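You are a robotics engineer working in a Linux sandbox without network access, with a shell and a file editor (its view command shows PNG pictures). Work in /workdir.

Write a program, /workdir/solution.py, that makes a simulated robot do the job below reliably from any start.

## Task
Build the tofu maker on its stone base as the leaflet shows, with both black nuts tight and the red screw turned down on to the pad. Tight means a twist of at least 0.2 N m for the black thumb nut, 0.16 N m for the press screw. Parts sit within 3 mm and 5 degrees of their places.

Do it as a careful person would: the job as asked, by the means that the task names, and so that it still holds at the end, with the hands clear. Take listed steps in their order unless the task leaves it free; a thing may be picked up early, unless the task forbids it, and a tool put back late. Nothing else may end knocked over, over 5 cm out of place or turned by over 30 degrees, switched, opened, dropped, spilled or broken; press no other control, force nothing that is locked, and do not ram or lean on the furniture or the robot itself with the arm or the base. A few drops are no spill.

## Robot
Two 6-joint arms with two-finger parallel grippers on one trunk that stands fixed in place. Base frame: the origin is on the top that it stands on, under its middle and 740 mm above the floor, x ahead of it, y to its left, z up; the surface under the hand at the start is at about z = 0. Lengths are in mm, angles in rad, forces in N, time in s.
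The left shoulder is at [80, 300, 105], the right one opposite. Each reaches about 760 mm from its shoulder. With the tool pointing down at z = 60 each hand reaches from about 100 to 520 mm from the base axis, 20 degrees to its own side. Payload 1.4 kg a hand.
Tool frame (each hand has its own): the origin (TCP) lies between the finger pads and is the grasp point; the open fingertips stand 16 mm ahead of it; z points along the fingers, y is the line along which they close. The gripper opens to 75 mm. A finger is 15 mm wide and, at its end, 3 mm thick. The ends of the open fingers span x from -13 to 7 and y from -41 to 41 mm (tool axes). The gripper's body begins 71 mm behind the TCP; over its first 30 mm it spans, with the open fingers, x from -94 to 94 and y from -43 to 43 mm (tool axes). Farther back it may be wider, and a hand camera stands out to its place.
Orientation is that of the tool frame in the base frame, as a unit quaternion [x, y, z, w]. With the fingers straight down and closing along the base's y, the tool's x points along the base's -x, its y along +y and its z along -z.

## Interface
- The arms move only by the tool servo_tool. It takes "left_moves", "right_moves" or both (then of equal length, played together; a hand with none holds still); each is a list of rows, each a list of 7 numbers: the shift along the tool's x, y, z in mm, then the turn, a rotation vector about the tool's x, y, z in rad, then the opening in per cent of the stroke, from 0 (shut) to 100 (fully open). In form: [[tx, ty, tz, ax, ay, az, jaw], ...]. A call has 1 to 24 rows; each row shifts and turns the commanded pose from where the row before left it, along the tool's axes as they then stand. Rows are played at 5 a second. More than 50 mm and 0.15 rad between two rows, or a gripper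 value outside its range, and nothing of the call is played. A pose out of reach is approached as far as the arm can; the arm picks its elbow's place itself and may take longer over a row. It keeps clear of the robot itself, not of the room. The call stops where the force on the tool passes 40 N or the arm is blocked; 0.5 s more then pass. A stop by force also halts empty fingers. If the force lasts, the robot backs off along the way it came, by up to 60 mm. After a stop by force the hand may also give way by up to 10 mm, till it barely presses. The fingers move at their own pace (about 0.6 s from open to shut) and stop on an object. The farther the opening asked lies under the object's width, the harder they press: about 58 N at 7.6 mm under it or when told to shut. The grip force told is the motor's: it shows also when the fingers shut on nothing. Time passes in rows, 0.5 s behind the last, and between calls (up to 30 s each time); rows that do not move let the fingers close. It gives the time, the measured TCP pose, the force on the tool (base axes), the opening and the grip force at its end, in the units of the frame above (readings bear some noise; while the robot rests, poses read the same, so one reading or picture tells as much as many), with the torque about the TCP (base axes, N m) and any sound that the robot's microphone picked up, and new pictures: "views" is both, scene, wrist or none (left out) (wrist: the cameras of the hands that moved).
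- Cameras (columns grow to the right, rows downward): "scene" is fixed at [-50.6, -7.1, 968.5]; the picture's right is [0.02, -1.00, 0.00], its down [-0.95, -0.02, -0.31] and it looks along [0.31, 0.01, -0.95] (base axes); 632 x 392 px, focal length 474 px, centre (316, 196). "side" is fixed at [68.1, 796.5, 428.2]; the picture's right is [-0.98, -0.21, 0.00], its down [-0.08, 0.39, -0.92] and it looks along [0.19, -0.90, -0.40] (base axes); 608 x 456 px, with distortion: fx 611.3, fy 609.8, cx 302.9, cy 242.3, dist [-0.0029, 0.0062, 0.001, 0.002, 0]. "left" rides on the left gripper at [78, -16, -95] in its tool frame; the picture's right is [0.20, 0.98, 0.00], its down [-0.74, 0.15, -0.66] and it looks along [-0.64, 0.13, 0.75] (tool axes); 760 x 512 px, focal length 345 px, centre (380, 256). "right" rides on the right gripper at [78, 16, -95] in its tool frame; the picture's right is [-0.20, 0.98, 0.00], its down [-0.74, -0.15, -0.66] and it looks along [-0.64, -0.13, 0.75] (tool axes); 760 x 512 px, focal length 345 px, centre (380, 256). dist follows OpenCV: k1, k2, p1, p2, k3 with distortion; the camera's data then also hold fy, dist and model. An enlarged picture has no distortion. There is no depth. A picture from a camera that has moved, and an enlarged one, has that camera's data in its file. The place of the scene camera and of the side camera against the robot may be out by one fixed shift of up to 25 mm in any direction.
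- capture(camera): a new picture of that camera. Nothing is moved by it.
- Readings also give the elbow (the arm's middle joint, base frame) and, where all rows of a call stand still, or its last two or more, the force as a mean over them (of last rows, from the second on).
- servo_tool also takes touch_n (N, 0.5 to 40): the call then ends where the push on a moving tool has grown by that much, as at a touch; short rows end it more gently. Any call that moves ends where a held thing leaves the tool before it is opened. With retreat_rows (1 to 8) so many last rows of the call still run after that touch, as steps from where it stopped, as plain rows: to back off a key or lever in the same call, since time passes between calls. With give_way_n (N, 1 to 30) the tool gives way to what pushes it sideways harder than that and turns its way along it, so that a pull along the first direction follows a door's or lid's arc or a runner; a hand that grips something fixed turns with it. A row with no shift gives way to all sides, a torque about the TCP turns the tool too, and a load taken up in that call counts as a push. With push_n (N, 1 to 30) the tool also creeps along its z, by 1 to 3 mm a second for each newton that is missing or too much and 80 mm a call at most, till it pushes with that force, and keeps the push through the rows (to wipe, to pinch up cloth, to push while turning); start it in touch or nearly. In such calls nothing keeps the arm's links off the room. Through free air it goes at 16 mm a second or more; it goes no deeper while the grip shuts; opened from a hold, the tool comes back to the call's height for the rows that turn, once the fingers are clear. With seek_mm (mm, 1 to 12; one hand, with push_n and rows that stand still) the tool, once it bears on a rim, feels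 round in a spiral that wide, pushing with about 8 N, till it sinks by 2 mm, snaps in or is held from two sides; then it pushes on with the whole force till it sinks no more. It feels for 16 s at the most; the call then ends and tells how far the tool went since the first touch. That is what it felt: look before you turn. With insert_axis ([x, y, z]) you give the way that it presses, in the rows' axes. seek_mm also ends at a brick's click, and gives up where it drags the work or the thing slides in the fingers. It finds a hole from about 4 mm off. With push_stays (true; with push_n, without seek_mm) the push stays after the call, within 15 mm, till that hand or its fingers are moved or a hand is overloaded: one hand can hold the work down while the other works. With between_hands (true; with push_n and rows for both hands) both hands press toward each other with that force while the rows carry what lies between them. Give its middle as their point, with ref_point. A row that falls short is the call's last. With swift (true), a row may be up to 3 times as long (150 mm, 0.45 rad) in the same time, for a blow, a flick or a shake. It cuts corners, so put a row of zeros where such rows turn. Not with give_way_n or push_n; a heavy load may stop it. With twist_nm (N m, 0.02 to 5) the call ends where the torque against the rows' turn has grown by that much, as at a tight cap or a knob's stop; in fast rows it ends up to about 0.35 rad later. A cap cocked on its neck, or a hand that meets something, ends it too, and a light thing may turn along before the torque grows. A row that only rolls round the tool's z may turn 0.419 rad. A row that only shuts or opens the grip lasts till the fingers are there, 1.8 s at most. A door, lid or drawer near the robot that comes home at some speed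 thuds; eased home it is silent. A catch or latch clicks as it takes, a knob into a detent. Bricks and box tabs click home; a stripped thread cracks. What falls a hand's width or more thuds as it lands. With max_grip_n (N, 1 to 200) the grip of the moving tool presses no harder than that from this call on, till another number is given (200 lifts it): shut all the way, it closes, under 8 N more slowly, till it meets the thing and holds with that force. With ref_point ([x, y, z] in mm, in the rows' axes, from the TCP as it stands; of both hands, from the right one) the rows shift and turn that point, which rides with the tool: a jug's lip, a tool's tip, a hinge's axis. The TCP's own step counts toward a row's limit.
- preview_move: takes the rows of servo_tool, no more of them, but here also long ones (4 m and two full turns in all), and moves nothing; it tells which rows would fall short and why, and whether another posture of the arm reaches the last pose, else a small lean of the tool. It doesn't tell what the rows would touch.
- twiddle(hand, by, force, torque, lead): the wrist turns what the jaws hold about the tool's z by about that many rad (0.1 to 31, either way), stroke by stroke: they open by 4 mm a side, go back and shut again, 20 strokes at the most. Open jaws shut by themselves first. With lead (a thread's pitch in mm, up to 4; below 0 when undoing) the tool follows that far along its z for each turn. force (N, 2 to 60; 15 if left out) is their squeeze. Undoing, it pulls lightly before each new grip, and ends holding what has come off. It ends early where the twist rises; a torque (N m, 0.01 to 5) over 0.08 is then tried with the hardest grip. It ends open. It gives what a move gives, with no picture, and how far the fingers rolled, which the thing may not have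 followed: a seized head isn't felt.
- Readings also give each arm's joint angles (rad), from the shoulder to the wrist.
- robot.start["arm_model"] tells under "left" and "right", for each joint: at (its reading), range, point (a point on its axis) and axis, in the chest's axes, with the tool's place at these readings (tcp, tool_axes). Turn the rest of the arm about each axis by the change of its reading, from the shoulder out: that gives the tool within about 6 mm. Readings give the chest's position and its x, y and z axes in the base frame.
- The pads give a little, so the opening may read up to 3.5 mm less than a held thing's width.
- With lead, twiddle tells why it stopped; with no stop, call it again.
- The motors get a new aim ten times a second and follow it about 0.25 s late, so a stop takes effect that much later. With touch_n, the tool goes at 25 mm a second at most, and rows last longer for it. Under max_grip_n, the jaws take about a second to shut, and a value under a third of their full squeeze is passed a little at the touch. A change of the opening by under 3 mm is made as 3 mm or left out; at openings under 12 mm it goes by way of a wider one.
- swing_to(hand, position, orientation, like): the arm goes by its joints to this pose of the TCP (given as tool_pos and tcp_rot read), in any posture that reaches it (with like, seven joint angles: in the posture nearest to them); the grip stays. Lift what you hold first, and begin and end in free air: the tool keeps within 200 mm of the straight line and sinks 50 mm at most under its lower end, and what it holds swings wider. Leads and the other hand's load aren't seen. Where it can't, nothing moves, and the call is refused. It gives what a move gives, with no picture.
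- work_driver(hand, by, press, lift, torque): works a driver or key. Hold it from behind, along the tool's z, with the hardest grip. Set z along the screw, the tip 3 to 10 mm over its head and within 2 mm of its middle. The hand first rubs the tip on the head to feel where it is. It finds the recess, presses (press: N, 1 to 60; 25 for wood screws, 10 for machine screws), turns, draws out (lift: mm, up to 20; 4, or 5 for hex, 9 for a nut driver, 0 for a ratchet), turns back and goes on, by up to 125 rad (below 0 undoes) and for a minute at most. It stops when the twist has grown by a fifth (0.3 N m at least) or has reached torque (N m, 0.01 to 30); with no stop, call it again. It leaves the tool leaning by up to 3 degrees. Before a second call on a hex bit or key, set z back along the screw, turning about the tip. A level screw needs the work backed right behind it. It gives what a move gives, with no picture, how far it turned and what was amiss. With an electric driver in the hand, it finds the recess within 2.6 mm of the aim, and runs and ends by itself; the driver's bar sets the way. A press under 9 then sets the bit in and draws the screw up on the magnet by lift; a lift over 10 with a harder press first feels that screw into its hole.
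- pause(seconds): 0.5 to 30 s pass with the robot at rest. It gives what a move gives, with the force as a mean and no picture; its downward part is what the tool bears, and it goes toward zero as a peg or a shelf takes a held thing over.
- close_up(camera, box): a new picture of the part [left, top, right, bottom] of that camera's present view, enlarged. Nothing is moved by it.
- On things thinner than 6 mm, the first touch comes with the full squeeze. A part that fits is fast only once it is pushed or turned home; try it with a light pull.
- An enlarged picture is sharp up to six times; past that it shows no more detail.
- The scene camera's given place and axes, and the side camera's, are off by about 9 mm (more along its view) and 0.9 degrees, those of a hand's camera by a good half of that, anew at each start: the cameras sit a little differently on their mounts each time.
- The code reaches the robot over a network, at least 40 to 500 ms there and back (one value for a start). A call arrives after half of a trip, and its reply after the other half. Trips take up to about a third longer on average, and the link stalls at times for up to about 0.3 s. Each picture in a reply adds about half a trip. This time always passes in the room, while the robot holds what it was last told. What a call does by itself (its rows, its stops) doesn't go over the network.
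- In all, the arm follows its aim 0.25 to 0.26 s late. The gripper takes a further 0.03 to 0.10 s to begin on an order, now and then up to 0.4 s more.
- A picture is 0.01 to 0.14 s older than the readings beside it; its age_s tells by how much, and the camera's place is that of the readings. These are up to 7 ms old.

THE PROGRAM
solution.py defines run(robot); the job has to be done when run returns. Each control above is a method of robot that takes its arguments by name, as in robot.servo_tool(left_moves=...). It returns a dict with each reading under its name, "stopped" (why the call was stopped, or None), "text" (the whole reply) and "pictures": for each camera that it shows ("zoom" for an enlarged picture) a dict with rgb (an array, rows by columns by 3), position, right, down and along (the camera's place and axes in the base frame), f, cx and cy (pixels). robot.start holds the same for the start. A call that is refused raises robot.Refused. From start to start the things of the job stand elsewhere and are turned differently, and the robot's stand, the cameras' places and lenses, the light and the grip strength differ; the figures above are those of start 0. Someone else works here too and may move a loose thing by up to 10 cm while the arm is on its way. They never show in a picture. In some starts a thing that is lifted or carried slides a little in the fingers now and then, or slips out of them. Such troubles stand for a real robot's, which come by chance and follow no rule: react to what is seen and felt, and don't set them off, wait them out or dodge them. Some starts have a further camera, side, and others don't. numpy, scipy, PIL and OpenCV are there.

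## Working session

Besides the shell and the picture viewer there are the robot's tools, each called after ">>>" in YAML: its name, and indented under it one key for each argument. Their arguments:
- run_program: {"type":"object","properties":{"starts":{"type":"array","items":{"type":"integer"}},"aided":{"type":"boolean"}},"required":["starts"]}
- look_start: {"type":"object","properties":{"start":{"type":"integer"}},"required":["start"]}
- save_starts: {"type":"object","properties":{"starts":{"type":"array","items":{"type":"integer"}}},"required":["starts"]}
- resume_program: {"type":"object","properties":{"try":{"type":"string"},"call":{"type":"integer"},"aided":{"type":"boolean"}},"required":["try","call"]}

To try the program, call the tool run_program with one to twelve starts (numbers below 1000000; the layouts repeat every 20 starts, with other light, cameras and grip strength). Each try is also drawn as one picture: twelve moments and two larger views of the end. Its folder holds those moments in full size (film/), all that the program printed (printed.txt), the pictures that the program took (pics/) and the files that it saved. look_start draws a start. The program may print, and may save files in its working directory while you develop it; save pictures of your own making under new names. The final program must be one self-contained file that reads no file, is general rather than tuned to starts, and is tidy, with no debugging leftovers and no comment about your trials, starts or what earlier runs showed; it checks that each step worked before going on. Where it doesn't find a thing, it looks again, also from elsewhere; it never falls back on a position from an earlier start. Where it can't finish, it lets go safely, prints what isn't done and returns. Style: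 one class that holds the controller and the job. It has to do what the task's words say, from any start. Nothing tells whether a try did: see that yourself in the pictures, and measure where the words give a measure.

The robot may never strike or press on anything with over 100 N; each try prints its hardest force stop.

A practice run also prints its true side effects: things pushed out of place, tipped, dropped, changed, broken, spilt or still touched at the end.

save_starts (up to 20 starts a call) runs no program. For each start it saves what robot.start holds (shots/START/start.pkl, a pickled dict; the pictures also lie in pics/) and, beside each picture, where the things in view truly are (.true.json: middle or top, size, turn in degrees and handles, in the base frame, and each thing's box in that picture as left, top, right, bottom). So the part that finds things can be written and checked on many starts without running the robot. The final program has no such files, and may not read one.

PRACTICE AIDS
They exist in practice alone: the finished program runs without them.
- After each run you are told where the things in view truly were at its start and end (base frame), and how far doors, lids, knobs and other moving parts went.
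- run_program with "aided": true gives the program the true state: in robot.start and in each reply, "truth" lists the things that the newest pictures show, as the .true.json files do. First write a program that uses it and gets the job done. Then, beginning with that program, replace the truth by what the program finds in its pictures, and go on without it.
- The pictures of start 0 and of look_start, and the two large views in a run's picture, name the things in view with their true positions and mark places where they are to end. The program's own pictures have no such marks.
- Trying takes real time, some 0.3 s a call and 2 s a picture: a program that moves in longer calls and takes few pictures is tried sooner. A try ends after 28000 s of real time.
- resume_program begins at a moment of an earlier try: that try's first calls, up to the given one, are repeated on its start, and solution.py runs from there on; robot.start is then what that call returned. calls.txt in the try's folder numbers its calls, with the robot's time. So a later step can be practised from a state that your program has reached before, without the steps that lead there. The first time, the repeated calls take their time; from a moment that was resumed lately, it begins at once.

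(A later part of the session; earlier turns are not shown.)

```bash
cd /workdir && cat src/g_core.py
```

```text
# ---------------------------------------------------------------- the controller and the job

EVERY_WAY = range(0, 360, 15)


def holding(width, height, entry, spins=(0, 180), leans=(0, 10, 20, 35), shifts=(0,), free_at=0, home=3.3, gape=14):
    """How a part is held and set in: its width, the TCP's height in it, how high over its place it first meets
    something, the turns that it looks the same after, the hand's leans and shifts along it, how high over its place it
    is let go, under what height nothing can hold it up any more, and how far the fingers open to let it go."""
    grips = [(0.05 * abs(lean - leans[0]) + 0.02 * abs(shift - shifts[0]), hand_pose((shift, 0, height), 0, lean * DEG))
             for lean in leans for shift in shifts]
    return SimpleNamespace(width=width, entry=entry, grips=grips, free_at=free_at, home=home, gape=gape,
                           spins=[flat_pose(0, 0, 0, spin * DEG) for spin in spins])


HOLDS = {"plate": holding(60, 20, 9, leans=(0, -10, -18, 10, 30), shifts=(0, -12, -22)),
         "long wall": holding(12, 53, 12),
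         "short wall": holding(12, 58, 60, leans=(15, 22, 30), shifts=(0, -10), free_at=4, home=7.5, gape=6),
         "board": holding(22, 32, 12, home=5),
         "pad": holding(28, 20, 8, EVERY_WAY),
         "beam": holding(30, 20, 34, leans=(15, 22, 30, 37), shifts=(0, -30, 30, -60)),
         "nut": holding(25.5, 22, 14, EVERY_WAY, (30, 22, 40), (-5,), free_at=7, home=11),
         "screw": holding(39, 66, 34, range(0, 360, 60), (35, 28, 21, 43, 51), (-3,), free_at=9.5, home=14)}

# A thread's pitch, the squeeze (N) that runs it down, and the twist (N m) that it is tightened to.
THREADS = {"nut": SimpleNamespace(pitch=1.25, squeeze=25, tight=0.35),
           "screw": SimpleNamespace(pitch=3.0, squeeze=12, tight=0.32)}

KIT = ["base", "beam", "board", "plate", "long wall", "long wall", "short wall", "short wall", "screw", "pad", "nut", "nut"]

# Where on the table parts are looked for, and the spots that the hands look at when one is not found.
WORKSPACE = ((60, -380), (560, 430))
LOOKOUTS = [(300, 320), (340, 140), (190, 140), (200, -40), (400, -60), (300, -250), (450, 130), (190, -180)]

# The share of a thing's edges that a picture must show: to go on believing in it, and to take it as found.
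SEEN, FOUND = 0.42, 0.56
MAST = new_frame(np.eye(4), None, hull_shape(box_corners((-55, -55, 0), (55, 55, 100)), box_corners((-80, -30, 0), (30, 30, 400))))
ON_TABLE = spread(0.15, 0.15, 0.02, 0.02, 0.02, 0.08)
IN_HAND = spread(0.4, 0.1, 0.4, 0.15, 0.6, 0.15)


class Trouble(Exception):
    """A step cannot be finished."""


class TofuBuilder:
    def __init__(self, robot):
        self.robot = robot
        self.cov = np.zeros((0, 0))
        self.draws = np.random.default_rng(0)
        self.things = []
        self.holders = []
        self.fences = []
        self.extent = np.zeros(3)
        self.arms = [new_arm(robot.start, hand) for hand in ("left", "right")]
        self.left, self.right = self.arms
        for arm in self.arms:
            self.enrol(arm, np.diag(ERROR_SIGMA ** 2))
        self.scene = new_frame(camera_pose(robot.start["pictures"]["scene"]))
        self.enrol(self.scene, spread(11, 11, 15, 0.7, 0.7, 0.7))
        self.note(robot.start)

    # ------------------------------------------------------------ what is believed
    # One Kalman filter holds the arms' errors, the scene camera's pose and the poses of all things.

    def enrol(self, owner, cov):
        owner.block = slice(len(self.cov), len(self.cov) + len(cov))
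        self.cov = block_diag(self.cov, cov)

    def loosen(self, owner, cov):
        self.cov[owner.block, owner.block] += cov

    def add_thing(self, kind, place, cov):
        thing = new_frame(place, None, SHAPES[kind], 0.5)
        thing.kind, thing.placed, thing.share, thing.misses, thing.fall, thing.checked = kind, False, 0.0, 0, None, False
        self.enrol(thing, cov)
        self.things.append(thing)
        return thing

    def named(self, kind, placed=None):
        return [thing for thing in self.things if thing.kind == kind and placed in (None, thing.placed)]

    def relocate(self, thing, place, cov, parent=None):
        """Starts a thing's estimate afresh."""
        thing.local, thing.parent = place, parent
        self.cov[thing.block, :] = self.cov[:, thing.block] = 0
        self.loosen(thing, cov)

    def note(self, reply):
        """Takes in the readings of a reply."""
        for arm in self.arms:
            read = read_joints(reply, arm.hand)
            angles = solve_joints(arm.linkage, read_pose(reply, arm.hand), read)
            angles = read if angles is None else angles
            change = angles - arm.angles
            arm.angles, arm.way = angles, np.clip(arm.way + change / (0.12 * DEG), -1, 1)
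            kept = np.ones(len(arm.error))
            kept[PLAY] = np.exp(-np.abs(change) / (2 * DEG) - 0.15 * (np.abs(change).max() > 1e-5))
            self.cov[arm.block, :] *= kept[:, None]
            self.cov[:, arm.block] *= kept
            self.loosen(arm, np.diag((1 - kept ** 2) * ERROR_SIGMA ** 2 + np.abs(change).max() * ERROR_DRIFT ** 2))
            set_error(arm, arm.error * kept)
            arm.opening = reply[arm.hand + "_opening"]
            arm.force, arm.torque = (np.array(reply[arm.hand + key]) for key in ("_wrist_force", "_ft_torque"))
            for finger, side in zip(arm.fingers, (1, -1)):
                finger.local = pose(Y * side * arm.opening / 2)

    def blockers(self):
        return self.things + [part for arm in self.arms for part in arm.fingers + [arm.palm]]

    def effect_on(self, frames):
        """How the frames' poses change with the filter's state."""
        effect = np.zeros((6 * len(frames), len(self.cov)))
        for i, frame in enumerate(frames):
            arm = next((arm for arm in self.arms if arm.tool is frame), None)
            effect[6 * i:6 * i + 6, (arm or frame).block] = error_effect(arm) if arm else np.eye(6)
        return effect

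    def match(self, views, bodies, eye, start, search=0.0, widest=10):
        """The best fit of bodies to views from a start; with search, also from that many sigmas off. Changes nothing."""
        frames, blockers = [eye] + bodies, self.blockers()
        homes = [frame.local for frame in frames]
        effect = self.effect_on(frames)
        prior = effect @ self.cov @ effect.T + 1e-10 * np.eye(len(effect))
        best = None
        others = likely_steps(views[0], bodies, blockers, frames, prior * search ** 2, self.draws) if search else []
        for start in [start] + others:
            for frame, home, step in zip(frames, homes, np.resize(start, (len(frames), 6))):
                frame.local = nudged(home, step)
            cov = fit(views, bodies, blockers, frames, prior, 4 if start.any() else widest, homes)
            shares, amounts = np.array([support(look_for(views, [body], blockers, 3)) for body in bodies]).T
            moved = np.concatenate([between(home, frame.local) for home, frame in zip(homes, frames)])
            merit = np.sqrt(amounts) @ np.maximum(shares - 0.3, 0) - 0.02 * moved @ np.linalg.solve(prior, moved)
            if best is None or merit > best.merit:
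                best = SimpleNamespace(merit=merit, shares=shares, amounts=amounts, moved=moved, cov=cov,
                                       prior=prior, effect=effect)
        for frame, home in zip(frames, homes):
            frame.local = home
        return best

    def observe(self, views, widest=10):
        """Fits the things to one camera's views and updates the belief; gives the things that are where expected."""
        blockers, eye = self.blockers(), views[0].frame.parent or views[0].frame
        lying = [thing for thing in self.things if thing.parent is None and thing.fall is None]
        bodies = [thing for thing in lying if sum(outline(view, thing, blockers).weight.sum() for view in views) > 4]
        for thing in lying:
            thing.share = 0.0
            self.loosen(thing, ON_TABLE)
        if not bodies:
            return []
        found = self.match(views, bodies, eye, np.zeros(6), 0, widest)
        unsure = np.sqrt(np.diag(found.prior)[3:6]).max() > 1 * DEG
        if unsure or np.average(found.shares, weights=found.amounts + 1e-6) < 0.55:
            found = self.match(views, bodies, eye, found.moved, 1.2 if unsure else 2.5)
        if eye is not self.scene and found.shares.max() > FOUND:
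            for body, share in zip(bodies, found.shares):
                body.misses = 0 if share > SEEN else body.misses + (share < 0.25)
        while True:
            for body, share in zip(bodies, found.shares):
                body.share = share
            if found.shares.min() >= SEEN:
                break
            keep = found.shares >= min(SEEN, found.shares.min() + 0.15)
            bodies = [body for body, kept in zip(bodies, keep) if kept]
            if not bodies:
                return []
            found = self.match(views, bodies, eye, found.moved.reshape(-1, 6)[np.r_[True, keep]])
        gain = np.linalg.solve(found.prior, found.effect @ self.cov).T
        self.cov += gain @ (found.cov - found.prior) @ gain.T
        self.cov = (self.cov + self.cov.T) / 2
        self.correct(gain @ found.moved)
        return bodies

    def trial_fit(self, view, thing, start, prior, widest=10):
        """How well a thing alone fits a view from a start, and where. Changes nothing."""
        home, thing.local = thing.local, start
        blockers = [body for body in self.blockers() if body is not thing] + [thing]
        cov = fit([view], [thing], blockers, [thing], prior, widest)
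        share, amount = support(look_for([view], [thing], blockers, 3))
        place, thing.local = thing.local, home
        return SimpleNamespace(share=share, amount=amount, place=place, cov=cov)

    def track(self, arm):
        """Fits what a hand holds to its newest picture; searches farther where it has slid in the fingers."""
        thing = arm.held
        best = self.trial_fit(arm.view, thing, thing.local, thing.slack + carried(IN_HAND, thing.local))
        if best.share < thing.usual - 0.07:
            prior = carried(spread(3, 0.5, 3, 1, 4, 1), thing.local)
            slides = [pose((x, 0, z), turn(Y * tip * DEG)) for x in (-7, 0, 7) for z in (-6, 0, 6, 12) for tip in (-10, 0, 10)]
            slid = max((self.trial_fit(arm.view, thing, slide @ thing.local, prior) for slide in slides), key=lambda t: t.share)
            best = slid if slid.share > max(best.share + 0.04, FOUND) else best
        if best.share >= SEEN:
            thing.local, thing.slack = best.place, best.cov
        thing.share = best.share
        thing.usual += 0.5 * (max(thing.share, 0.6) - thing.usual)

    def correct(self, step):
        for frame in self.things + [self.scene]:
            frame.local = nudged(frame.local, step[frame.block])
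        for arm in self.arms:
            set_error(arm, arm.error + step[arm.block])

    def calibrate(self, arm):
        """Finds how the hand camera sits on its mount, from the open fingers in its first picture."""
        views = [new_view(self.robot.start["pictures"][arm.hand], arm.camera)]
        mount, prior = arm.camera.local, spread(4, 4, 8, 0.35, 0.35, 0.35)
        trials = []
        for shift in [np.zeros(3)] + [way * axis for axis in np.diag([5.0, 5, 10]) for way in (1, -1)]:
            arm.camera.local = nudged(mount, np.r_[shift, 0, 0, 0])
            fit(views, arm.fingers, [], [arm.camera], prior, 12, [mount])
            trials.append((support(look_for(views, arm.fingers, [], 3))[0], arm.camera.local))
        share, arm.camera.local = max(trials, key=lambda trial: trial[0])
        if share < SEEN:
            raise Trouble("the %s camera does not show the fingers" % arm.hand)

    # ------------------------------------------------------------ moving

    def play(self, arm, aims, rest=0, look=False, **options):
        """Sends joint aims to the robot as rows, then rest rows that stand still; tells whether the twist stopped it."""
        poses = [arm.command]
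        for aim in aims:
            goal = arm.command if aim is None else forward(arm.linkage, aim)[0]
            poses += straight(poses[-1], goal, 45.0, 0.145)
        poses += poses[-1:] * rest
        rows = [[*map(float, between(a, b)), float(100 * arm.jaw / STROKE)] for a, b in zip(poses, poses[1:])]
        for first in range(0, len(rows), 24):
            last = min(first + 24, len(rows))
            views = {"views": "wrist"} if look and last == len(rows) else {}
            reply = self.robot.servo_tool(**{arm.hand + "_moves": rows[first:last]}, **views, **options)
            arm.command = poses[last]
            self.note(reply)
            stopped = reply["stopped"] or ("out of reach" if "approached as far as" in reply["text"] else None)
            if stopped:
                arm.command = read_pose(reply, arm.hand)
                if "the measured one" not in reply["text"]:
                    arm.command = nearest_on(poses[first:last + 1], arm.command)
            if arm.held and ("left the tool" in reply["text"] or arm.opening < HOLDS[arm.held.kind].width - 6):
                raise Trouble("the %s slipped out of the %s hand" % (self.release(arm, 60).kind, arm.hand))
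            if stopped and "twist_nm" in options and "torque" in stopped:
                return True
            if stopped:
                raise Trouble("the %s arm was stopped: %s" % (arm.hand, stopped))
        if look:
            arm.view = new_view(reply["pictures"][arm.hand], arm.camera)
            if arm.held:
                self.track(arm)
            self.observe([arm.view])
        return False

    def release(self, arm, fall):
        """Notes that what a hand held is free, and may have fallen that far; gives the thing."""
        thing, arm.held = arm.held, None
        self.relocate(thing, world(thing), spread(3, 3, 3, 3, 3, 3))
        thing.fall = fall
        return thing

    def follow(self, arm, path, pace=30.0, look=False, free=True):
        """Moves along a path of joint readings. In free air, learns how far the joints rest from their aims."""
        start = arm.angles
        aims = aims_for(arm, paced(arm, path, pace))
        self.play(arm, aims, rest=1 if look else 0, look=look)
        if free:
            sure = (np.abs(arm.angles - start) > 0.4 * DEG) & (np.abs(path[-1] - path[-2]) > 0.05 * DEG)
            way = np.sign(path[-1] - path[-2])
            surprise = np.clip(np.where(sure, aims[-1] - arm.angles - arm.droop - arm.band * way, 0), -2 * DEG, 2 * DEG)
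            arm.droop += 0.4 * surprise
            arm.band = np.clip(arm.band + 0.12 * surprise * way, 0.15 * DEG, 0.9 * DEG)

    def glide(self, arm, goal, pace=20.0, **options):
        """Moves the tool straight to a true pose."""
        path = path_through(arm, straight(arm.tool.local, goal), arm.angles)
        if path is None:
            raise Trouble("a pose is out of the %s arm's reach" % arm.hand)
        self.follow(arm, path, pace, **options)

    def look(self, arm):
        self.play(arm, [], rest=1, look=True)

    def set_jaw(self, arm, opening, rest=1, **options):
        arm.jaw = opening
        self.play(arm, [], rest=1 + rest, **options)

    # ------------------------------------------------------------ keeping clear

    def clearance(self, arm, angles, opening, skip=None, load=None, limit=30.0, floor=-99.0):
        """How near hand, wrist and load come to anything, the arm's own foot and a floor included, up to the limit."""
        T = true_pose(arm, angles)
        parts = [(finger.shape, T @ pose(Y * side * opening / 2)) for finger, side in zip(arm.fingers, (1, -1))]
        parts += [(PALM, T), (arm.lens.shape, T)] + ([(load.shape, T @ load.local)] if load else [])
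        joints = apply(arm.foot, forward(arm.linkage, angles)[1])
        limbs = np.vstack([np.linspace(joints[2], joints[3], 7), joints[4:]])
        skins = [apply(place, shape.skin) for shape, place in parts]
        skin, foot = np.vstack(skins), joints[0] * (1, 1, 0)
        limit = min(limit, np.vstack(skins[2:])[:, 2].min(), skin[:, 2].min() - floor,
                    distance_to_line(skin, foot, foot + Z * joints[1, 2]) - 64, distance_to_line(skin, *joints[1:3]) - 50)
        for body in self.things + self.holders + self.fences + [MAST]:
            if body.parent is None and body is not skip:
                limit = distance_to(body.shape, apply(inverse(body.local), limbs), limit + 45) - 45
                for shape, place in parts:
                    limit = distance_between(body.shape, body.local, shape, place, limit)
        return limit

    def lifted(self, arm, place, height, near):
        """The readings with the tool straight above a pose, leaning outward no more than it has to."""
        outward = unit((place[:3, 3] - arm.linkage.point[0]) * (1, 1, 0))
        for margin in (min(3 * DEG, joint_room(arm, near) - 0.3 * DEG), 0.0):
            for lean in np.arange(0, 60, 4) * DEG:
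                goal = pose((*place[:2, 3], height), turn(cross(outward, Z) * lean) @ place[:3, :3])
                angles = angles_for(arm, goal, near, margin)
                if angles is not None:
                    return angles
        return None

    def rise(self, arm, angles, height):
        """The path straight up from a posture, or None."""
        place, path = true_pose(arm, angles), [angles]
        for level in np.arange(height, place[2, 3] + 5, -20.0)[::-1]:
            path.append(self.lifted(arm, place, level, path[-1]))
            if path[-1] is None:
                return None
        return path

    def lift(self, arm, by, look=False):
        path = self.rise(arm, arm.angles, arm.tool.local[2, 3] + by)
        if path is None:
            raise Trouble("the %s hand cannot rise" % arm.hand)
        self.follow(arm, np.array(path), 10, look)

    def floor(self):
        """The height that a hand keeps above on its way: that of the tallest thing whose place may be unknown."""
        known = any(np.trace(self.cov[base.block, base.block][:2, :2]) < 8 ** 2 for base in self.named("base"))
        return 70.0 if known else POST_TOP + 8

    def route(self, arm, goal, opening):
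        """The three legs of a clear way to the goal readings: up, across and down, as low as can be."""
        ends = [true_pose(arm, angles)[2, 3] for angles in (arm.angles, goal)]
        best = (-np.inf, None)
        for height in [0] + list(np.arange(max(ends), 340, 25.0)):
            up, down = self.rise(arm, arm.angles, height), self.rise(arm, goal, height)
            if up and down:
                count = int(np.abs(down[-1] - up[-1]).max() / (2.5 * DEG)) + 2
                across = list(np.linspace(up[-1], down[-1], count))
                least = 18.0
                for angles in across[::-1]:
                    least = self.clearance(arm, angles, opening, None, arm.held, least, self.floor())
                    if least < best[0] + 1:
                        break
                if least >= best[0] + 1:
                    best = (least, (up, across, down[::-1]))
                if least >= 17:
                    break
        if best[0] < 3:
            raise Trouble("the %s arm finds no clear way" % arm.hand)
        return best[1]

    def go(self, arm, goal, jaw=None, look=False):
        """Goes to a true pose by a clear way, setting the fingers once it has risen."""
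        angles, jaw = angles_for(arm, goal), arm.jaw if jaw is None else jaw
        if angles is None:
            raise Trouble("a pose is out of the %s arm's reach" % arm.hand)
        up, across, down = self.route(arm, angles, max(arm.opening, jaw))
        for leg, last in ((up, False), (across, len(down) < 2), (down, True)):
            if len(leg) > 1:
                self.follow(arm, np.array([arm.angles] + leg[1:]), 25.0 if arm.held else 35.0, look and last)
            arm.jaw = jaw

    def park(self, arm):
        side = 1 if arm is self.left else -1
        goal = hand_pose((290, side * 370, 225), side * 10 * DEG, 22 * DEG)
        if np.linalg.norm(goal[:3, 3] - arm.tool.local[:3, 3]) > 40:
            self.go(arm, goal)

    def travel(self, arm, goal, jaw=None):
        """Parks the other hand, goes to a true pose and looks."""
        self.park(self.right if arm is self.left else self.left)
        self.go(arm, goal, jaw, look=True)
```

```bash
cd /workdir && cat src/i_handle.py
```

```text
    # ------------------------------------------------------------ choosing holds

    def cost_at(self, arm, tool, opening, thing, rises, bound):
        """How cramped the hand and its joints are at heights above a pose; infinite where that passes a bound."""
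        path = [None]
        for rise in rises:
            path.append(angles_for(arm, shifted(tool, Z * rise), path[-1], 2.5 * DEG))
            if path[-1] is None:
                return np.inf
        cost = 15 * DEG / min(joint_room(arm, angles) for angles in path[1:])
        for angles in path[1:]:
            room = self.clearance(arm, angles, opening, thing, None, 14.0) if cost < bound else 0
            if room < 1.5:
                return np.inf
            cost += 12 / room - 12 / 14
        return cost

    def ways_to_hold(self, arm, thing, place, grips, final=False):
        """For each of the grips that will do with a thing at a place: the least cost, and the turn and opening for it."""
        spec, ways = HOLDS[thing.kind], {}
        rises = np.linspace(spec.free_at + 1, spec.entry + 8, 4) if final else (1, 12, 25, 50)
        for gape in [spec.gape - 2] if final else [18, 9]:
            opening = min(STROKE, spec.width + gape)
            for k in [k for k in grips if k not in ways]:
                least, (awkward, grip) = np.inf, spec.grips[k]
                for spin in spec.spins:
                    cost = self.cost_at(arm, place @ spin @ grip, opening, thing, rises, least)
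                    if cost < least:
                        least = cost
                        ways[k] = SimpleNamespace(cost=cost + awkward / 2 + 3 * (gape == 9), spin=spin, opening=opening)
        return ways

    def best_hold(self, thing, takes, puts):
        """The best grip among those that do both for taking and for putting, or None."""
        holds = [SimpleNamespace(cost=takes[k].cost + puts[k].cost, grip=HOLDS[thing.kind].grips[k][1], take=takes[k].spin,
                                 put=puts[k].spin, opening=takes[k].opening) for k in takes if k in puts]
        return min(holds, key=lambda hold: hold.cost, default=None)

    def free_spots(self, thing):
        """Poses on the bare table between the hands, the roomiest and nearest first."""
        spots = []
        yaws = np.arange(0, 180, 30) * DEG if len(HOLDS[thing.kind].spins) == 2 else [0.0]
        for x, y, yaw in itertools.product(range(150, 421, 20), range(-160, 141, 20), yaws):
            spot, room = flat_pose(x, y, 0, yaw), 40.0
            for body in self.things + self.holders + self.fences + [MAST]:
                if body is not thing and room > 12:
                    room = distance_between(body.shape, body.local, thing.shape, spot, room)
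            if room > 12:
                spots.append((np.hypot(x - 60, abs(y) + 300) / 100 + 20 / room, spot))
        return sorted(spots, key=lambda entry: entry[0])

    def plan_ferry(self, thing, puts):
        """The arm, spot and hold that best bring a thing to where the left hand can take it on."""
        every, plans = range(len(HOLDS[thing.kind].grips)), []
        bringers = [(arm, self.ways_to_hold(arm, thing, thing.local, every)) for arm in self.arms]
        bringers = [(arm, takes) for arm, takes in bringers if takes]
        for cost, spot in self.free_spots(thing)[:200] if bringers and puts else []:
            taking = self.best_hold(thing, self.ways_to_hold(self.left, thing, spot, puts), puts)
            for arm, takes in bringers if taking else []:
                bringing = self.best_hold(thing, takes, self.ways_to_hold(arm, thing, spot, takes))
                if bringing:
                    plans.append(SimpleNamespace(cost=cost + taking.cost + bringing.cost, arm=arm, spot=spot, hold=bringing))
            if len(plans) >= 12:
                break
        return min(plans, key=lambda plan: plan.cost, default=None)

    # ------------------------------------------------------------ picking and placing

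    def steer(self, arm, wanted, within, tries=3):
        """Looks and corrects till the tool is near the pose that wanted() gives: within (level mm, upright mm, deg).
        Gives how many times that it is still off."""
        for attempt in range(tries + 1):
            miss = gap(arm.tool.local, wanted())
            off = (np.array([np.hypot(*miss[:2]), abs(miss[2]), np.linalg.norm(miss[3:]) / DEG]) / within).max()
            if off < 1 or attempt == tries:
                return off
            self.glide(arm, wanted(), 12, look=True)

    def pick(self, arm, thing, hold):
        """Takes a thing and lifts it."""
        def over(rise):
            return shifted(thing.local @ hold.take @ hold.grip, Z * rise)

        self.travel(arm, over(50), hold.opening)
        self.confirm(thing, SEEN if thing.checked else FOUND)
        self.steer(arm, partial(over, 25), (3, 4, 2))
        self.confirm(thing, SEEN if thing.checked else FOUND)
        if self.steer(arm, partial(over, 0), (2, 2, 1.5)) > 2:
            thing.fall = 0
            raise Trouble("the fingers do not get down round the " + thing.kind)
        self.set_jaw(arm, 0, rest=2, max_grip_n=200)
        if not -4.5 < arm.opening - HOLDS[thing.kind].width < 5:
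            self.set_jaw(arm, hold.opening, rest=2)
            thing.fall = 0
            raise Trouble("the fingers do not close on the " + thing.kind)
        thing.origin, thing.checked = thing.local @ hold.take, False
        slide = between(np.eye(4), inverse(arm.tool.local) @ thing.origin @ hold.grip) * (1, 0, 1, 0, 1, 0)
        in_hand = nudged(np.eye(4), slide) @ inverse(hold.grip)
        self.relocate(thing, in_hand, ON_TABLE, arm.tool)
        thing.slack, thing.usual = carried(spread(1.2, 0.5, 1.2, 1, 2, 1), in_hand), 0.75
        arm.held = thing
        self.lift(arm, 35, look=True)

    def tool_for(self, arm, goal, rise=0.0):
        """The tool's pose that brings what it holds to a goal, or that far above it."""
        return shifted(goal @ inverse(arm.held.local), Z * rise)

    def offset_from(self, arm, goal):
        return world(arm.held)[:3, 3] - goal[:3, 3]

    def relax(self, arm):
        """Takes the strain off the arm where it stands."""
        self.play(arm, [arm.angles + arm.droop], rest=1)

    def let_go(self, arm, gape, fall):
        """Opens the fingers and rises; what was held may sink by so much. Gives the thing."""
        self.relax(arm)
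        thing = self.release(arm, fall)
        self.set_jaw(arm, min(STROKE, arm.opening + gape), rest=2)
        self.lift(arm, 30)
        return thing

    def sink(self, arm, goal, end):
        """Lowers what is held in short steps till it is that high over its goal or rests on something."""
        while True:
            height = self.offset_from(arm, goal)[2]
            self.glide(arm, self.tool_for(arm, goal, max(height - 7, end - 3)), 3, free=False)
            if not end + 0.5 < self.offset_from(arm, goal)[2] < height - 3:
                return

    def bear(self, arm, goal, shifts, load):
        """Aims what is held at level shifts from its goal, bearing down on whatever holds it up with a load (N)."""
        centre = self.tool_for(arm, goal, self.offset_from(arm, goal)[2])
        path = path_through(arm, [shifted(centre, np.r_[shift, 0]) for shift in shifts], arm.angles)
        if path is None:
            raise Trouble("a pose is out of the %s arm's reach" % arm.hand)
        self.play(arm, aims_for(arm, path[1:] + strain(arm, world(arm.held)[:3, 3], -Z * load)))

    def work_in(self, arm, goal, home):
        """Slides what is held round widening circles about its goal; tells whether it sank on the way."""
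        aim, level = np.split(self.offset_from(arm, goal()), [2])
        centre, radius, spots, angle = np.zeros(2), 4.0, [], np.arctan2(-aim[1], -aim[0]) - np.pi / 4
        while radius <= 10:
            angles = angle + np.arange(7) * np.pi / 12
            arc = centre + radius * np.c_[np.cos(angles), np.sin(angles)]
            arc += np.maximum(1 - np.arange(7) / 4, 0)[:, None] * (aim - arc[0])
            self.bear(arm, goal(), arc[1:], 3.0)
            aim, angle, offset = arc[-1], angles[-1], self.offset_from(arm, goal())
            log("   stir", radius, centre, aim, d6(gap(goal(), world(arm.held))), arm.force)
            spots.append(offset[:2])
            if offset[2] < max(home, level - 5):
                return True
            if len(spots) == 4:
                centre, radius, spots = np.clip(centre - 1.3 * np.mean(spots, axis=0), -7, 7), radius + 1.5, []
                self.look(arm)
        return False

    def lower(self, arm, goal, entry, end, home):
        """Lowers what is held from above the height entry to the height end over the place that goal() gives. It is in
        once it is under the height home."""
        self.travel(arm, self.tool_for(arm, goal(), entry + 14))
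        if SLAB_TOP - 5 < goal()[2, 3] < SLAB_TOP + 5:
            self.confirm(self.named("base")[0], 0.3)
        for _ in range(3):
            self.steer(arm, lambda: self.tool_for(arm, goal(), entry + 4), (1.2, 2.5, 1))
            for _ in range(8):
                self.sink(arm, goal(), end)
                self.look(arm)
                log("   sunk", d6(gap(goal(), world(arm.held))), arm.force)
                if self.offset_from(arm, goal())[2] < home:
                    return
                if not self.work_in(arm, goal, home):
                    break
            self.glide(arm, self.tool_for(arm, goal(), entry + 10), 8, look=True)
        raise Trouble("the %s does not go in" % arm.held.kind)

    def stand_down(self, arm, place, entry=3):
        """Sets what is held at a place where it stands free."""
        self.lower(arm, lambda: place, entry, 0, 4)
        thing = self.let_go(arm, 14, 0)
        thing.fall = None
        self.look(arm)

    def put_back(self, arm):
        origin = arm.held.origin
        self.stand_down(arm, origin, HOLDS[arm.held.kind].entry if origin[2, 3] > 3 else 3)

    def fetch(self, thing, goal):
        """Takes a thing with a hand that can set it at a goal; gives the arm and the hold. The left hand does that
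        unless it cannot, by way of a spot on the table if need be."""
        for arm in self.arms:
            place = self.facing(arm, goal, 0, 0) if thing.kind in THREADS else goal
            puts = self.ways_to_hold(arm, thing, place, range(len(HOLDS[thing.kind].grips)), final=True)
            hold = self.best_hold(thing, self.ways_to_hold(arm, thing, thing.local, puts), puts)
            ferry = self.plan_ferry(thing, puts) if hold is None and arm is self.left and thing.kind != "screw" else None
            if ferry:
                log("ferry", ferry.arm.hand, ferry.spot[:2, 3], round(yaw_of(ferry.spot) / DEG), round(ferry.cost, 1))
                self.pick(ferry.arm, thing, ferry.hold)
                self.stand_down(ferry.arm, ferry.spot @ ferry.hold.put)
                hold = self.best_hold(thing, self.ways_to_hold(arm, thing, thing.local, puts), puts)
            if hold:
                log("hold", thing.kind, round(hold.cost, 1), hold.grip[:3, 3], round(np.arcsin(hold.grip[0, 2]) / DEG), hold.opening)
                self.pick(arm, thing, hold)
                return arm, hold
        thing.fall = 0
        raise Trouble("no hand can get at the " + thing.kind)

    def sits(self, thing, place, within=2.3):
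        """Tells whether a thing is at a place, by so many mm and a few degrees."""
        misses = [gap(place @ spin, thing.local) for spin in HOLDS[thing.kind].spins[:2]]
        if len(HOLDS[thing.kind].spins) > 2:
            misses = [np.r_[misses[0][:3], cross(Z, thing.local[:3, 2])]]
        return any(max(np.hypot(*miss[:2]), abs(miss[2])) < within and np.linalg.norm(miss[3:]) < 3 * DEG for miss in misses)

    def set_in(self, thing, place):
        """Fetches a part, sets it at the place that place() gives, and checks that it sits there."""
        if self.sits(thing, place()):
            return
        arm, hold = self.fetch(thing, place())
        spec, put = HOLDS[thing.kind], hold.put
        self.lower(arm, lambda: place() @ put, spec.entry, spec.free_at, spec.home)
        for _ in range(2):
            offset = self.offset_from(arm, place())
            if np.hypot(*offset[:2]) > 1.2:
                self.glide(arm, self.tool_for(arm, place() @ put, offset[2]), 3, free=False)
        self.inspect(self.let_go(arm, spec.gape, max(self.offset_from(arm, place())[2], 0) + 1))
        log("SET", thing.kind, d6(gap(place() @ put, thing.local)))
        if thing.fall is not None or not self.sits(thing, place()):
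            raise Trouble("the %s does not sit in its place" % thing.kind)
```

```bash
cd /workdir && cat src/j_turn.py src/k_job.py src/z_run.py tmp/devjob.py tmp/full.py tmp/dev.py
```

```text
    # ------------------------------------------------------------ screwing
    # The wrist cannot point straight down at this height, so the leaning hand swings round the thread's axis.

    def facing(self, arm, seat, height, angle):
        """A threaded part's pose at a height over its seat, turned by an angle from the way that the arm reaches out."""
        out = seat[:3, 3] - arm.linkage.point[0]
        return flat_pose(*(seat[:3, 3] + Z * height), np.arctan2(out[1], out[0]) + angle)

    def widest_swing(self, arm, seat, height, grip, choices):
        """The first of the angles (deg) to which the hand can swing either way."""
        for angle in np.array(choices) * DEG:
            if all(angles_for(arm, self.facing(arm, seat, height, way * angle) @ grip) is not None for way in (1, -1)):
                return angle
        raise Trouble("the %s hand has no room to turn" % arm.hand)

    def swing(self, arm, start, grip, by, sink=0.0, load=0.0, **options):
        """Sets the jaws, then turns the hand about the upright axis of a pose as it sinks; tells if the twist stopped it."""
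        count = int(abs(by) / 0.125) + 1
        steps = [start @ flat_pose(0, 0, -sink * s, by * s) @ grip for s in np.arange(1, count + 1) / count]
        path = path_through(arm, steps, arm.angles)
        if path is None:
            raise Trouble("a pose is out of the %s arm's reach" % arm.hand)
        stopped = self.play(arm, [None] + aims_for(arm, path[1:] + strain(arm, start[:3, 3], -Z * load)), **options)
        log("swing", round(by / DEG), stopped, d6(gap(steps[-1], arm.tool.local)), arm.force, arm.torque.round(2).tolist(), arm.opening, self.robot.last["t"])
        return stopped

    def holds_fast(self, arm):
        """Tells whether what is in the hand stays down under a light pull."""
        height, point = arm.tool.local[2, 3], world(arm.held)[:3, 3]
        self.play(arm, [arm.angles + arm.droop + strain(arm, point, Z * pull) for pull in (0, 2.5, 5, 7)], rest=1)
        self.relax(arm)
        log("pull", arm.tool.local[2, 3] - height, arm.force)
        return arm.tool.local[2, 3] - height < 2.5

    def start_thread(self, arm, seat):
        """Sets what is held on its thread and turns it till that holds it; then leaves it to the thread."""
        spec = HOLDS[arm.held.kind]
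        for _ in range(3):
            first = self.widest_swing(arm, seat(), spec.entry + 16, inverse(arm.held.local), range(60, 0, -10)) - 5 * DEG
            self.lower(arm, lambda: self.facing(arm, seat(), 0, first), spec.entry, spec.free_at, spec.home)
            height, grip = self.offset_from(arm, seat())[2], inverse(arm.held.local)
            last = self.widest_swing(arm, seat(), height, grip, (60, 45, 30, 15))
            self.swing(arm, self.facing(arm, seat(), height, first), grip, -first - last, load=3.0, look=True)
            if self.holds_fast(arm):
                return self.inspect(self.let_go(arm, spec.gape, 1))
        raise Trouble("the %s does not take on its thread" % arm.held.kind)

    def regrip(self, arm, thing, seat, grip, most, look=False):
        """Opens the fingers and swings them back round a part, lobe by lobe, up to an angle; gives that angle."""
        ahead = self.facing(arm, seat, max(thing.local[2, 3] - seat[2, 3], 0), 0)
        now = wrap(yaw_of(arm.tool.local @ inverse(grip)) - yaw_of(ahead))
        by = min((most + 8 * DEG - now) // (60 * DEG) * 60 * DEG, most - now)
        arm.jaw = HOLDS[thing.kind].width + 16
        self.swing(arm, ahead @ flat_pose(0, 0, 0, now), grip, by)
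        wanted = ahead @ flat_pose(0, 0, 0, now + by) @ grip
        miss = gap(arm.tool.local, wanted)[:3]
        arm.command = shifted(arm.command, -0.6 * miss)
        if look or np.linalg.norm(miss) > 2:
            self.glide(arm, wanted, 5, look=look, free=False)
        return now + by

    def run_down(self, arm, thing, seat, grip, free):
        """Turns a started part in light strokes till it meets its seat; adds the twists read as it ran to free."""
        thread = THREADS[thing.kind]
        for count in range(50):
            half = self.widest_swing(arm, seat(), max(thing.local[2, 3] - seat()[2, 3], 0), grip, (60, 45, 30))
            first = self.regrip(arm, thing, seat(), grip, half, look=count % 3 == 0)
            height = max(thing.local[2, 3] - seat()[2, 3], 0)
            start, arm.jaw = self.facing(arm, seat(), height, first), 0
            stopped = self.swing(arm, start, grip, -first - half, min(height, thread.pitch * (first + half) / (2 * np.pi)),
                                 max_grip_n=thread.squeeze, twist_nm=0.15)
            if not -4.5 < arm.opening - HOLDS[thing.kind].width < 5:
                raise Trouble("the fingers do not close on the " + thing.kind)
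            yaw = yaw_of(arm.tool.local @ inverse(grip))
            height = max(height - thread.pitch * wrap(yaw_of(start) - yaw) / (2 * np.pi), 0)
            thing.local = flat_pose(*(seat()[:3, 3] + Z * height), yaw)
            self.loosen(thing, spread(0.1, 0.1, 0.3, 0.1, 0.1, 3))
            if stopped or height < 0.3 and count % 6 == 5:
                return
            free.append(arm.torque[2])
        raise Trouble("the %s does not run down" % thing.kind)

    def tighten(self, arm, thing, seat, grip, free):
        """Turns a seated part on in small steps; tells whether it took its twist. Free is the reading with no twist."""
        tight = THREADS[thing.kind].tight
        self.regrip(arm, thing, seat(), grip, 55 * DEG, look=True)
        self.set_jaw(arm, 0, max_grip_n=200)
        aim, start, twists = solve_joints(arm.linkage, arm.command, arm.angles), arm.angles, [0.0]
        about, held = thing.local[:3, 3], arm.tool.local
        for angle in np.arange(1.5, 60, 1.5) * DEG:
            angles = angles_for(arm, pose(about, turn(-Z * angle)) @ pose(-about) @ held, start)
            if angles is None:
                break
            self.play(arm, [aim + angles - start], rest=2)
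            twists.append(arm.torque[2] - free)
            if twists[-1] > tight:
                self.play(arm, [], rest=2)
                twists.append(arm.torque[2] - free)
            log("tight", round(angle / DEG, 1), d6(gap(held, arm.tool.local)), arm.force, np.round(twists[-2:], 2).tolist(), arm.opening)
            if min(twists[-2:]) > tight:
                return True
        return False

    def on_thread(self, thing, seat):
        offset = thing.local[:3, 3] - seat[:3, 3]
        return thing.fall is None and np.hypot(*offset[:2]) < 4 and -4 < offset[2] < HOLDS[thing.kind].home

    def screw_on(self, thing, seat):
        """Fetches a threaded part unless it is on its thread, turns it down to the seat that seat() gives, and tightens it."""
        arm, spec = self.left, HOLDS[thing.kind]
        grip, free = spec.grips[0][1], []
        if not self.on_thread(thing, seat()):
            self.start_thread(self.fetch(thing, seat())[0], seat)
        if not self.on_thread(thing, seat()):
            raise Trouble("the %s is not on its thread" % thing.kind)
        height = thing.local[2, 3] - seat()[2, 3]
        angle = wrap(yaw_of(thing.local) - yaw_of(self.facing(arm, seat(), 0, 0)), 60 * DEG)
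        self.relocate(thing, self.facing(arm, seat(), height, angle), spread(0.5, 0.5, 1, 0.1, 0.1, 3))
        self.travel(arm, self.facing(arm, seat(), height + 35, angle) @ grip, spec.width + 16)
        self.steer(arm, lambda: self.facing(arm, seat(), height + 20, angle) @ grip, (3, 4, 2))
        self.steer(arm, lambda: self.facing(arm, seat(), height, angle) @ grip, (2, 2, 2))
        try:
            for _ in range(5):
                self.run_down(arm, thing, seat, grip, free)
                if self.tighten(arm, thing, seat, grip, np.median(free or [0.1])):
                    break
            else:
                raise Trouble("the %s does not come tight" % thing.kind)
        finally:
            thing.fall = 0
            self.relax(arm)
            self.set_jaw(arm, spec.width + 16, rest=2)
            self.lift(arm, 30)
        self.inspect(thing)
        log("SET", thing.kind, thing.local[:3, 3] - seat()[:3, 3])
        if thing.fall is not None or not self.sits(thing, seat(), 3):
            raise Trouble("the %s is not down on its seat" % thing.kind)

    # ------------------------------------------------------------ the job

    def on_base(self, x, y, z, yaw=0.0):
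        return self.named("base")[0].local @ flat_pose(x, y, z, yaw)

    def over_base(self, thing, point=(0, 0, 0)):
        """Where a point of a thing lies in the base's frame."""
        return apply(inverse(self.on_base(0, 0, 0)) @ world(thing), point)

    def plate_place(self):
        return self.on_base(0, 0, SLAB_TOP)

    def long_wall_place(self, side):
        """Midway between plate and rail, and in line with the other long wall."""
        others = [self.over_base(wall)[0] for wall in self.named("long wall", True)]
        plate = self.over_base(self.named("plate")[0])
        return self.on_base(np.clip(sum(others[:1]), -1, 1), side * LONG_WALL_Y + np.clip(plate[1], -1, 1) / 2, SLAB_TOP)

    def short_wall_place(self, end):
        """Across the notches of both long walls."""
        notches = [max((self.over_base(wall, (way * SHORT_WALL_X, 0, 45)) for way in (1, -1)), key=lambda p: end * p[0])
                   for wall in self.named("long wall")]
        middle, across = np.mean(notches, axis=0), notches[0] - notches[1]
        return self.on_base(*middle[:2], SLAB_TOP, np.arctan2(across[1], across[0]))

    def board_place(self):
        """As near to the base's middle as the walls allow."""
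        middle = np.array([np.mean([self.over_base(wall, Z * 55)[axis] for wall in self.named(kind)])
                           for axis, kind in enumerate(("short wall", "long wall"))])
        return self.on_base(*(middle - np.clip(middle, -0.7, 0.7)), SLAB_TOP + WALL_HEIGHT - 12)

    def pad_place(self):
        return self.on_base(*self.over_base(self.named("board")[0], Z * 32)[:2], SLAB_TOP + WALL_HEIGHT + 20)

    def beam_place(self):
        return self.on_base(0, 0, SHOULDER)

    def nut_place(self, end):
        return self.on_base(end * POST_X, 0, SHOULDER + 20)

    def screw_place(self):
        return self.on_base(*self.over_base(self.named("beam")[0], Z * 20)[:2], SLAB_TOP + WALL_HEIGHT + 36)

    def steps(self):
        """The leaflet's steps in their order: a kind of part, and what gives its place."""
        return [("plate", self.plate_place),
                ("long wall", partial(self.long_wall_place, 1)), ("long wall", partial(self.long_wall_place, -1)),
                ("short wall", partial(self.short_wall_place, 1)), ("short wall", partial(self.short_wall_place, -1)),
                ("board", self.board_place), ("pad", self.pad_place), ("beam", self.beam_place),
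                ("nut", partial(self.nut_place, 1)), ("nut", partial(self.nut_place, -1)), ("screw", self.screw_place)]

    def install(self, kind, place):
        self.take_stock()
        thing = min(self.named(kind, False), key=lambda thing: np.linalg.norm(thing.local[:3, 3] - place()[:3, 3]))
        (self.screw_on if kind in THREADS else self.set_in)(thing, place)
        thing.placed = True

    def persist(self, action, tries=8):
        """Does an action, beginning it anew after each mishap."""
        for left in reversed(range(tries)):
            try:
                return action()
            except (Trouble, self.robot.Refused) as trouble:
                log("TROUBLE", self.robot.n, trouble)
                print("%s; %s" % (trouble, "trying again" if left else "giving up"))
        raise Trouble("too many mishaps")

    def withdraw(self):
        """Sets down whatever is held and takes the hands clear."""
        for arm in self.arms:
            if arm.held:
                self.put_back(arm)
            self.park(arm)

    def build(self):
        steps = self.steps()
        try:
            for arm in self.arms:
                self.calibrate(arm)
            self.persist(self.survey, 3)
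            while steps:
                self.persist(partial(self.install, *steps[0]))
                steps.pop(0)
            print("The tofu maker is built.")
        except Trouble as trouble:
            print("Not done (%s): %s." % (trouble, ", ".join(kind for kind, _ in steps)))
        with suppress(Trouble):
            self.persist(self.withdraw, 3)


def run(robot):
    TofuBuilder(robot).build()


# ======================= dev only
import pickle, time, traceback
np.set_printoptions(precision=1,suppress=True,linewidth=170)
NAMES={'tofu maker base':'base','drain plate':'plate','long mould wall':'long wall','short mould wall':'short wall','pressing board':'board','pressure pad':'pad','cross beam':'beam','black thumb nut':'nut','press screw':'screw'}
SHORT={'base':'B','plate':'P','long wall':'L','short wall':'S','board':'Bd','pad':'Pd','beam':'Bm','nut':'N','screw':'Sc'}
def d6(v): return np.r_[v[:3],v[3:]/DEG]
LOG=[None]; SAVE=[True]
def log(*a):
    if LOG[0] is None: LOG[0]=open('log.txt','w')
    print(*a,file=LOG[0],flush=True)
def overlay(view,bodies,blockers,scale=1):
    im=cv2.resize(view.rgb[...,::-1],None,fx=scale,fy=scale,interpolation=cv2.INTER_CUBIC).copy()
    for b in bodies:
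        s=outline(view,b,blockers)
        for p,a,l,lb in zip(s.pixel,s.along,s.length,s.limb):
            q=[tuple((((p+k*a*min(l,14)*0.25)+0.5)*scale*16-8).astype(int).tolist()) for k in(-1,1)]
            cv2.line(im,q[0],q[1],(0,255,0) if lb else (255,255,0),1,cv2.LINE_AA,4)
    return im
def bare(r):
    return dict(r,pictures={c:{k:v for k,v in p.items() if k!='rgb'} for c,p in r.get('pictures',{}).items()})
class Counting:
    def __init__(s,r):
        s._r=r; s.n=0; s.start=r.start; s.Refused=r.Refused; s.last=r.start; s.truth=r.start.get('truth')
        s.f=open('rec.pkl','wb') if SAVE[0] else None
        if s.f: pickle.dump(('start',{},bare(r.start)),s.f)
    def __getattr__(s,k):
        f=getattr(s._r,k)
        def g(**kw):
            s.n+=1
            try: r=f(**kw)
            except s.Refused as e:
                if s.f: pickle.dump((k,kw,str(e)),s.f); s.f.flush()
                raise
            if s.f: pickle.dump((k,kw,bare(r)),s.f); s.f.flush()
            if 't' in r: s.last=r
            if r.get('truth'): s.truth=r['truth']
            extra=[l for l in r.get('text','').split('\n') if l and not l.startswith(('t:','left_','right_','chest','left joints','right joints','taken'))]
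            if extra and k=='servo_tool': log(f'  #{s.n} TEXT',extra)
            return r
        return g
class Dev(TofuBuilder):
    def __init__(s,robot):
        super().__init__(Counting(robot))
    def from_truth(s):
        for t in s.robot.start['truth']:
            if t['name'] in NAMES:
                k=NAMES[t['name']]
                s.add_thing(k,flat_pose(*t['centre'][:2],t['foot_top_z'][0],t['yaw']*DEG),spread(1,1,1,3,3,3) if k=='screw' else spread(1,1,.6,.8,.3,1) if 'wall' in k else spread(1,1,.05,.03,.03,1))
    def err(s,b):
        T=world(b); ts=[t for t in s.robot.truth or [] if NAMES.get(t['name'])==b.kind]
        if not ts: return ''
        c=apply(T,(b.shape.skin.min(0)+b.shape.skin.max(0))/2)
        t=min(ts,key=lambda t:np.linalg.norm(c[:2]-t['centre'][:2])); z=apply(T,b.shape.skin)[:,2].min()
        return '(%.0f %.0f %.0f%s)'%(*(c[:2]-t['centre'][:2]),z-t['foot_top_z'][0],' tilt%s'%t['tilt'] if t.get('tilt') else '')
    def observe(s,views,*a,**k):
        t0=time.process_time(); r=super().observe(views,*a,**k)
        if SAVE[0]: cv2.imwrite(f'o{s.robot.n:04d}.jpg',overlay(views[0],s.things,s.blockers()))
        log(f'  #{s.robot.n} t={s.robot.last["t"]} cpu{time.process_time()-t0:.1f} seen',' '.join(f"{SHORT[b.kind]}{int(b.share*100)}{s.err(b) if any(b is x for x in r) else '!'}" for b in s.things if b.share and b.parent is None))
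        return r
    def track(s,arm):
        h=arm.held.local; super().track(arm); d=d6(between(np.eye(4),arm.held.local@inverse(h)))
        log(f'  #{s.robot.n} held {arm.held.kind} {arm.held.share:.2f} op {arm.opening} grip {s.robot.last[arm.hand+"_grip_force"]}',d,s.err(arm.held),'SLID' if np.abs(d).max()>3 else '')
    def pick(s,arm,thing,hold):
        log('PICK',arm.hand,thing.kind,thing.local[:3,3]); return super().pick(arm,thing,hold)
    def follow(s,arm,path,*a,**k):
        r=super().follow(arm,path,*a,**k)
        log(f'#{s.robot.n} {arm.hand} at',arm.tool.local[:3,3],'miss',d6(gap(arm.tool.local,true_pose(arm,path[-1]))),'F',arm.force)
        return r
    def discover(s,view):
        t0=time.process_time(); super().discover(view); log('DISCOVER cpu %.1f missing'%(time.process_time()-t0),s.missing())
    def install(s,kind,place):
        log('INSTALL',kind,'call',s.robot.n,'t',s.robot.last['t'],'cpu %.0f'%time.process_time())
        if SAVE[0]: s.dump('s%04d'%s.robot.n)
        return super().install(kind,place)
    def dump(s,name):
        r=s.robot; s.robot=None; v=[(a,a.__dict__.pop('view',None)) for a in s.arms]
        sh=[(t,t.shape) for t in s.things]
        for t,_ in sh: t.shape=None
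        pickle.dump(dict(s.__dict__,calls=r.n),open(name+'.pkl','wb')); s.robot=r
        for t,x in sh: t.shape=x
        for a,x in v: a.view=x
    def load(s,f):
        r=s.robot; s.__dict__.update(pickle.load(open(f,'rb'))); s.robot=r; s.left,s.right=s.arms; r.n=s.calls
        for t in s.things: t.shape=SHAPES[t.kind]
    def carry_on(s):
        """After load: the remaining steps."""
        steps=s.steps()[sum(t.placed for t in s.things):]
        s.survey=lambda:None; s.calibrate=lambda a:None; s.steps=lambda:steps
        s.dump=lambda name:None
        s.build()
def run(robot):
    s=Dev(robot)
    try: s.build()
    except Exception as e: traceback.print_exc(file=LOG[0]); print('CRASH',s.robot.n,repr(e))
    log('END',s.robot.n,s.robot.last['t'],time.process_time())
import pickle,sys,glob,json,time,os
_src=''.join(open(_f).read() for _f in sorted(glob.glob('/workdir/src/*.py'))+['/workdir/tmp/devjob.py'] if 'z_run' not in _f)
open('/workdir/tmp/all.py','w').write(_src); exec(compile(_src,'/workdir/tmp/all.py','exec'))
from mont import mont
def load_start(k):
    s=pickle.load(open(f'/workdir/shots/{k}/start.pkl','rb'))
    tr={}
    for f in sorted(glob.glob(f'/workdir/shots/{k}/pics/*.true.json')):
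        for t in json.load(open(f))['things']: tr[(t['name'],*t['centre'])]=t
    s['truth']=list(tr.values()); return s
class FakeRobot:
    Refused=Exception
    def __init__(s,st): s.start=st
def load_state(k,f):
    s=Dev(FakeRobot(load_start(k))); s.load('/workdir/runs/'+f); return s
class Refused(Exception): pass
class Diverged(BaseException): pass
def read_rec(run):
    out=[]; f=open(f'/workdir/runs/{run}/rec.pkl','rb'); files={}
    for p in sorted(glob.glob(f'/workdir/runs/{run}/pics/*.png'),key=lambda p:int(os.path.basename(p).split('_')[0])): files.setdefault(os.path.basename(p)[:-4].split('_')[1],[]).append(p)
    while True:
        try: e=pickle.load(f)
        except EOFError: return out
        if isinstance(e[2],dict):
            for c,p in e[2]['pictures'].items(): p['file']=files[c].pop(0)
        out.append(e)
def with_rgb(r): return dict(r,pictures={c:dict(p,rgb=cv2.imread(p['file'])[...,::-1].copy()) for c,p in r['pictures'].items()})
class Replay:
    """Gives the recorded replies whatever is asked; raises Diverged when the calls differ by more than tol."""
    Refused=Refused
    def __init__(s,run,at=0,until=10**9,tol=5.0): s.rec=read_rec(run); s.start=with_rgb(s.rec[0][2]); s.i=at; s.until=until; s.tol=tol
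    def __getattr__(s,k):
        def g(**kw):
            s.i+=1
            if s.i>=len(s.rec) or s.i>s.until: raise Diverged('end')
            m,a,r=s.rec[s.i]
            if m!=k or set(a)!=set(kw): raise Diverged(f'call {s.i}: {m} {list(a)} vs {k} {list(kw)}')
            for key in a:
                if key.endswith('moves') and np.abs(np.sum(a[key],0)-np.sum(kw[key],0))[:3].max()>s.tol: raise Diverged(f'call {s.i} rows differ')
            if isinstance(r,str): raise Refused(r)
            return with_rgb(r)
        return g
def replay(run,state=None,until=10**9,tol=5.0,out=sys.stdout):
    SAVE[0]=False; LOG[0]=out
    s=Dev(Replay(run,state or 0,until,tol))
    try:
        if state: s.load(f'/workdir/runs/{run}/s{state:04d}.pkl'); s.carry_on()
        else: s.build()
    except Diverged as e: print('DIVERGED',e)
    return s
```

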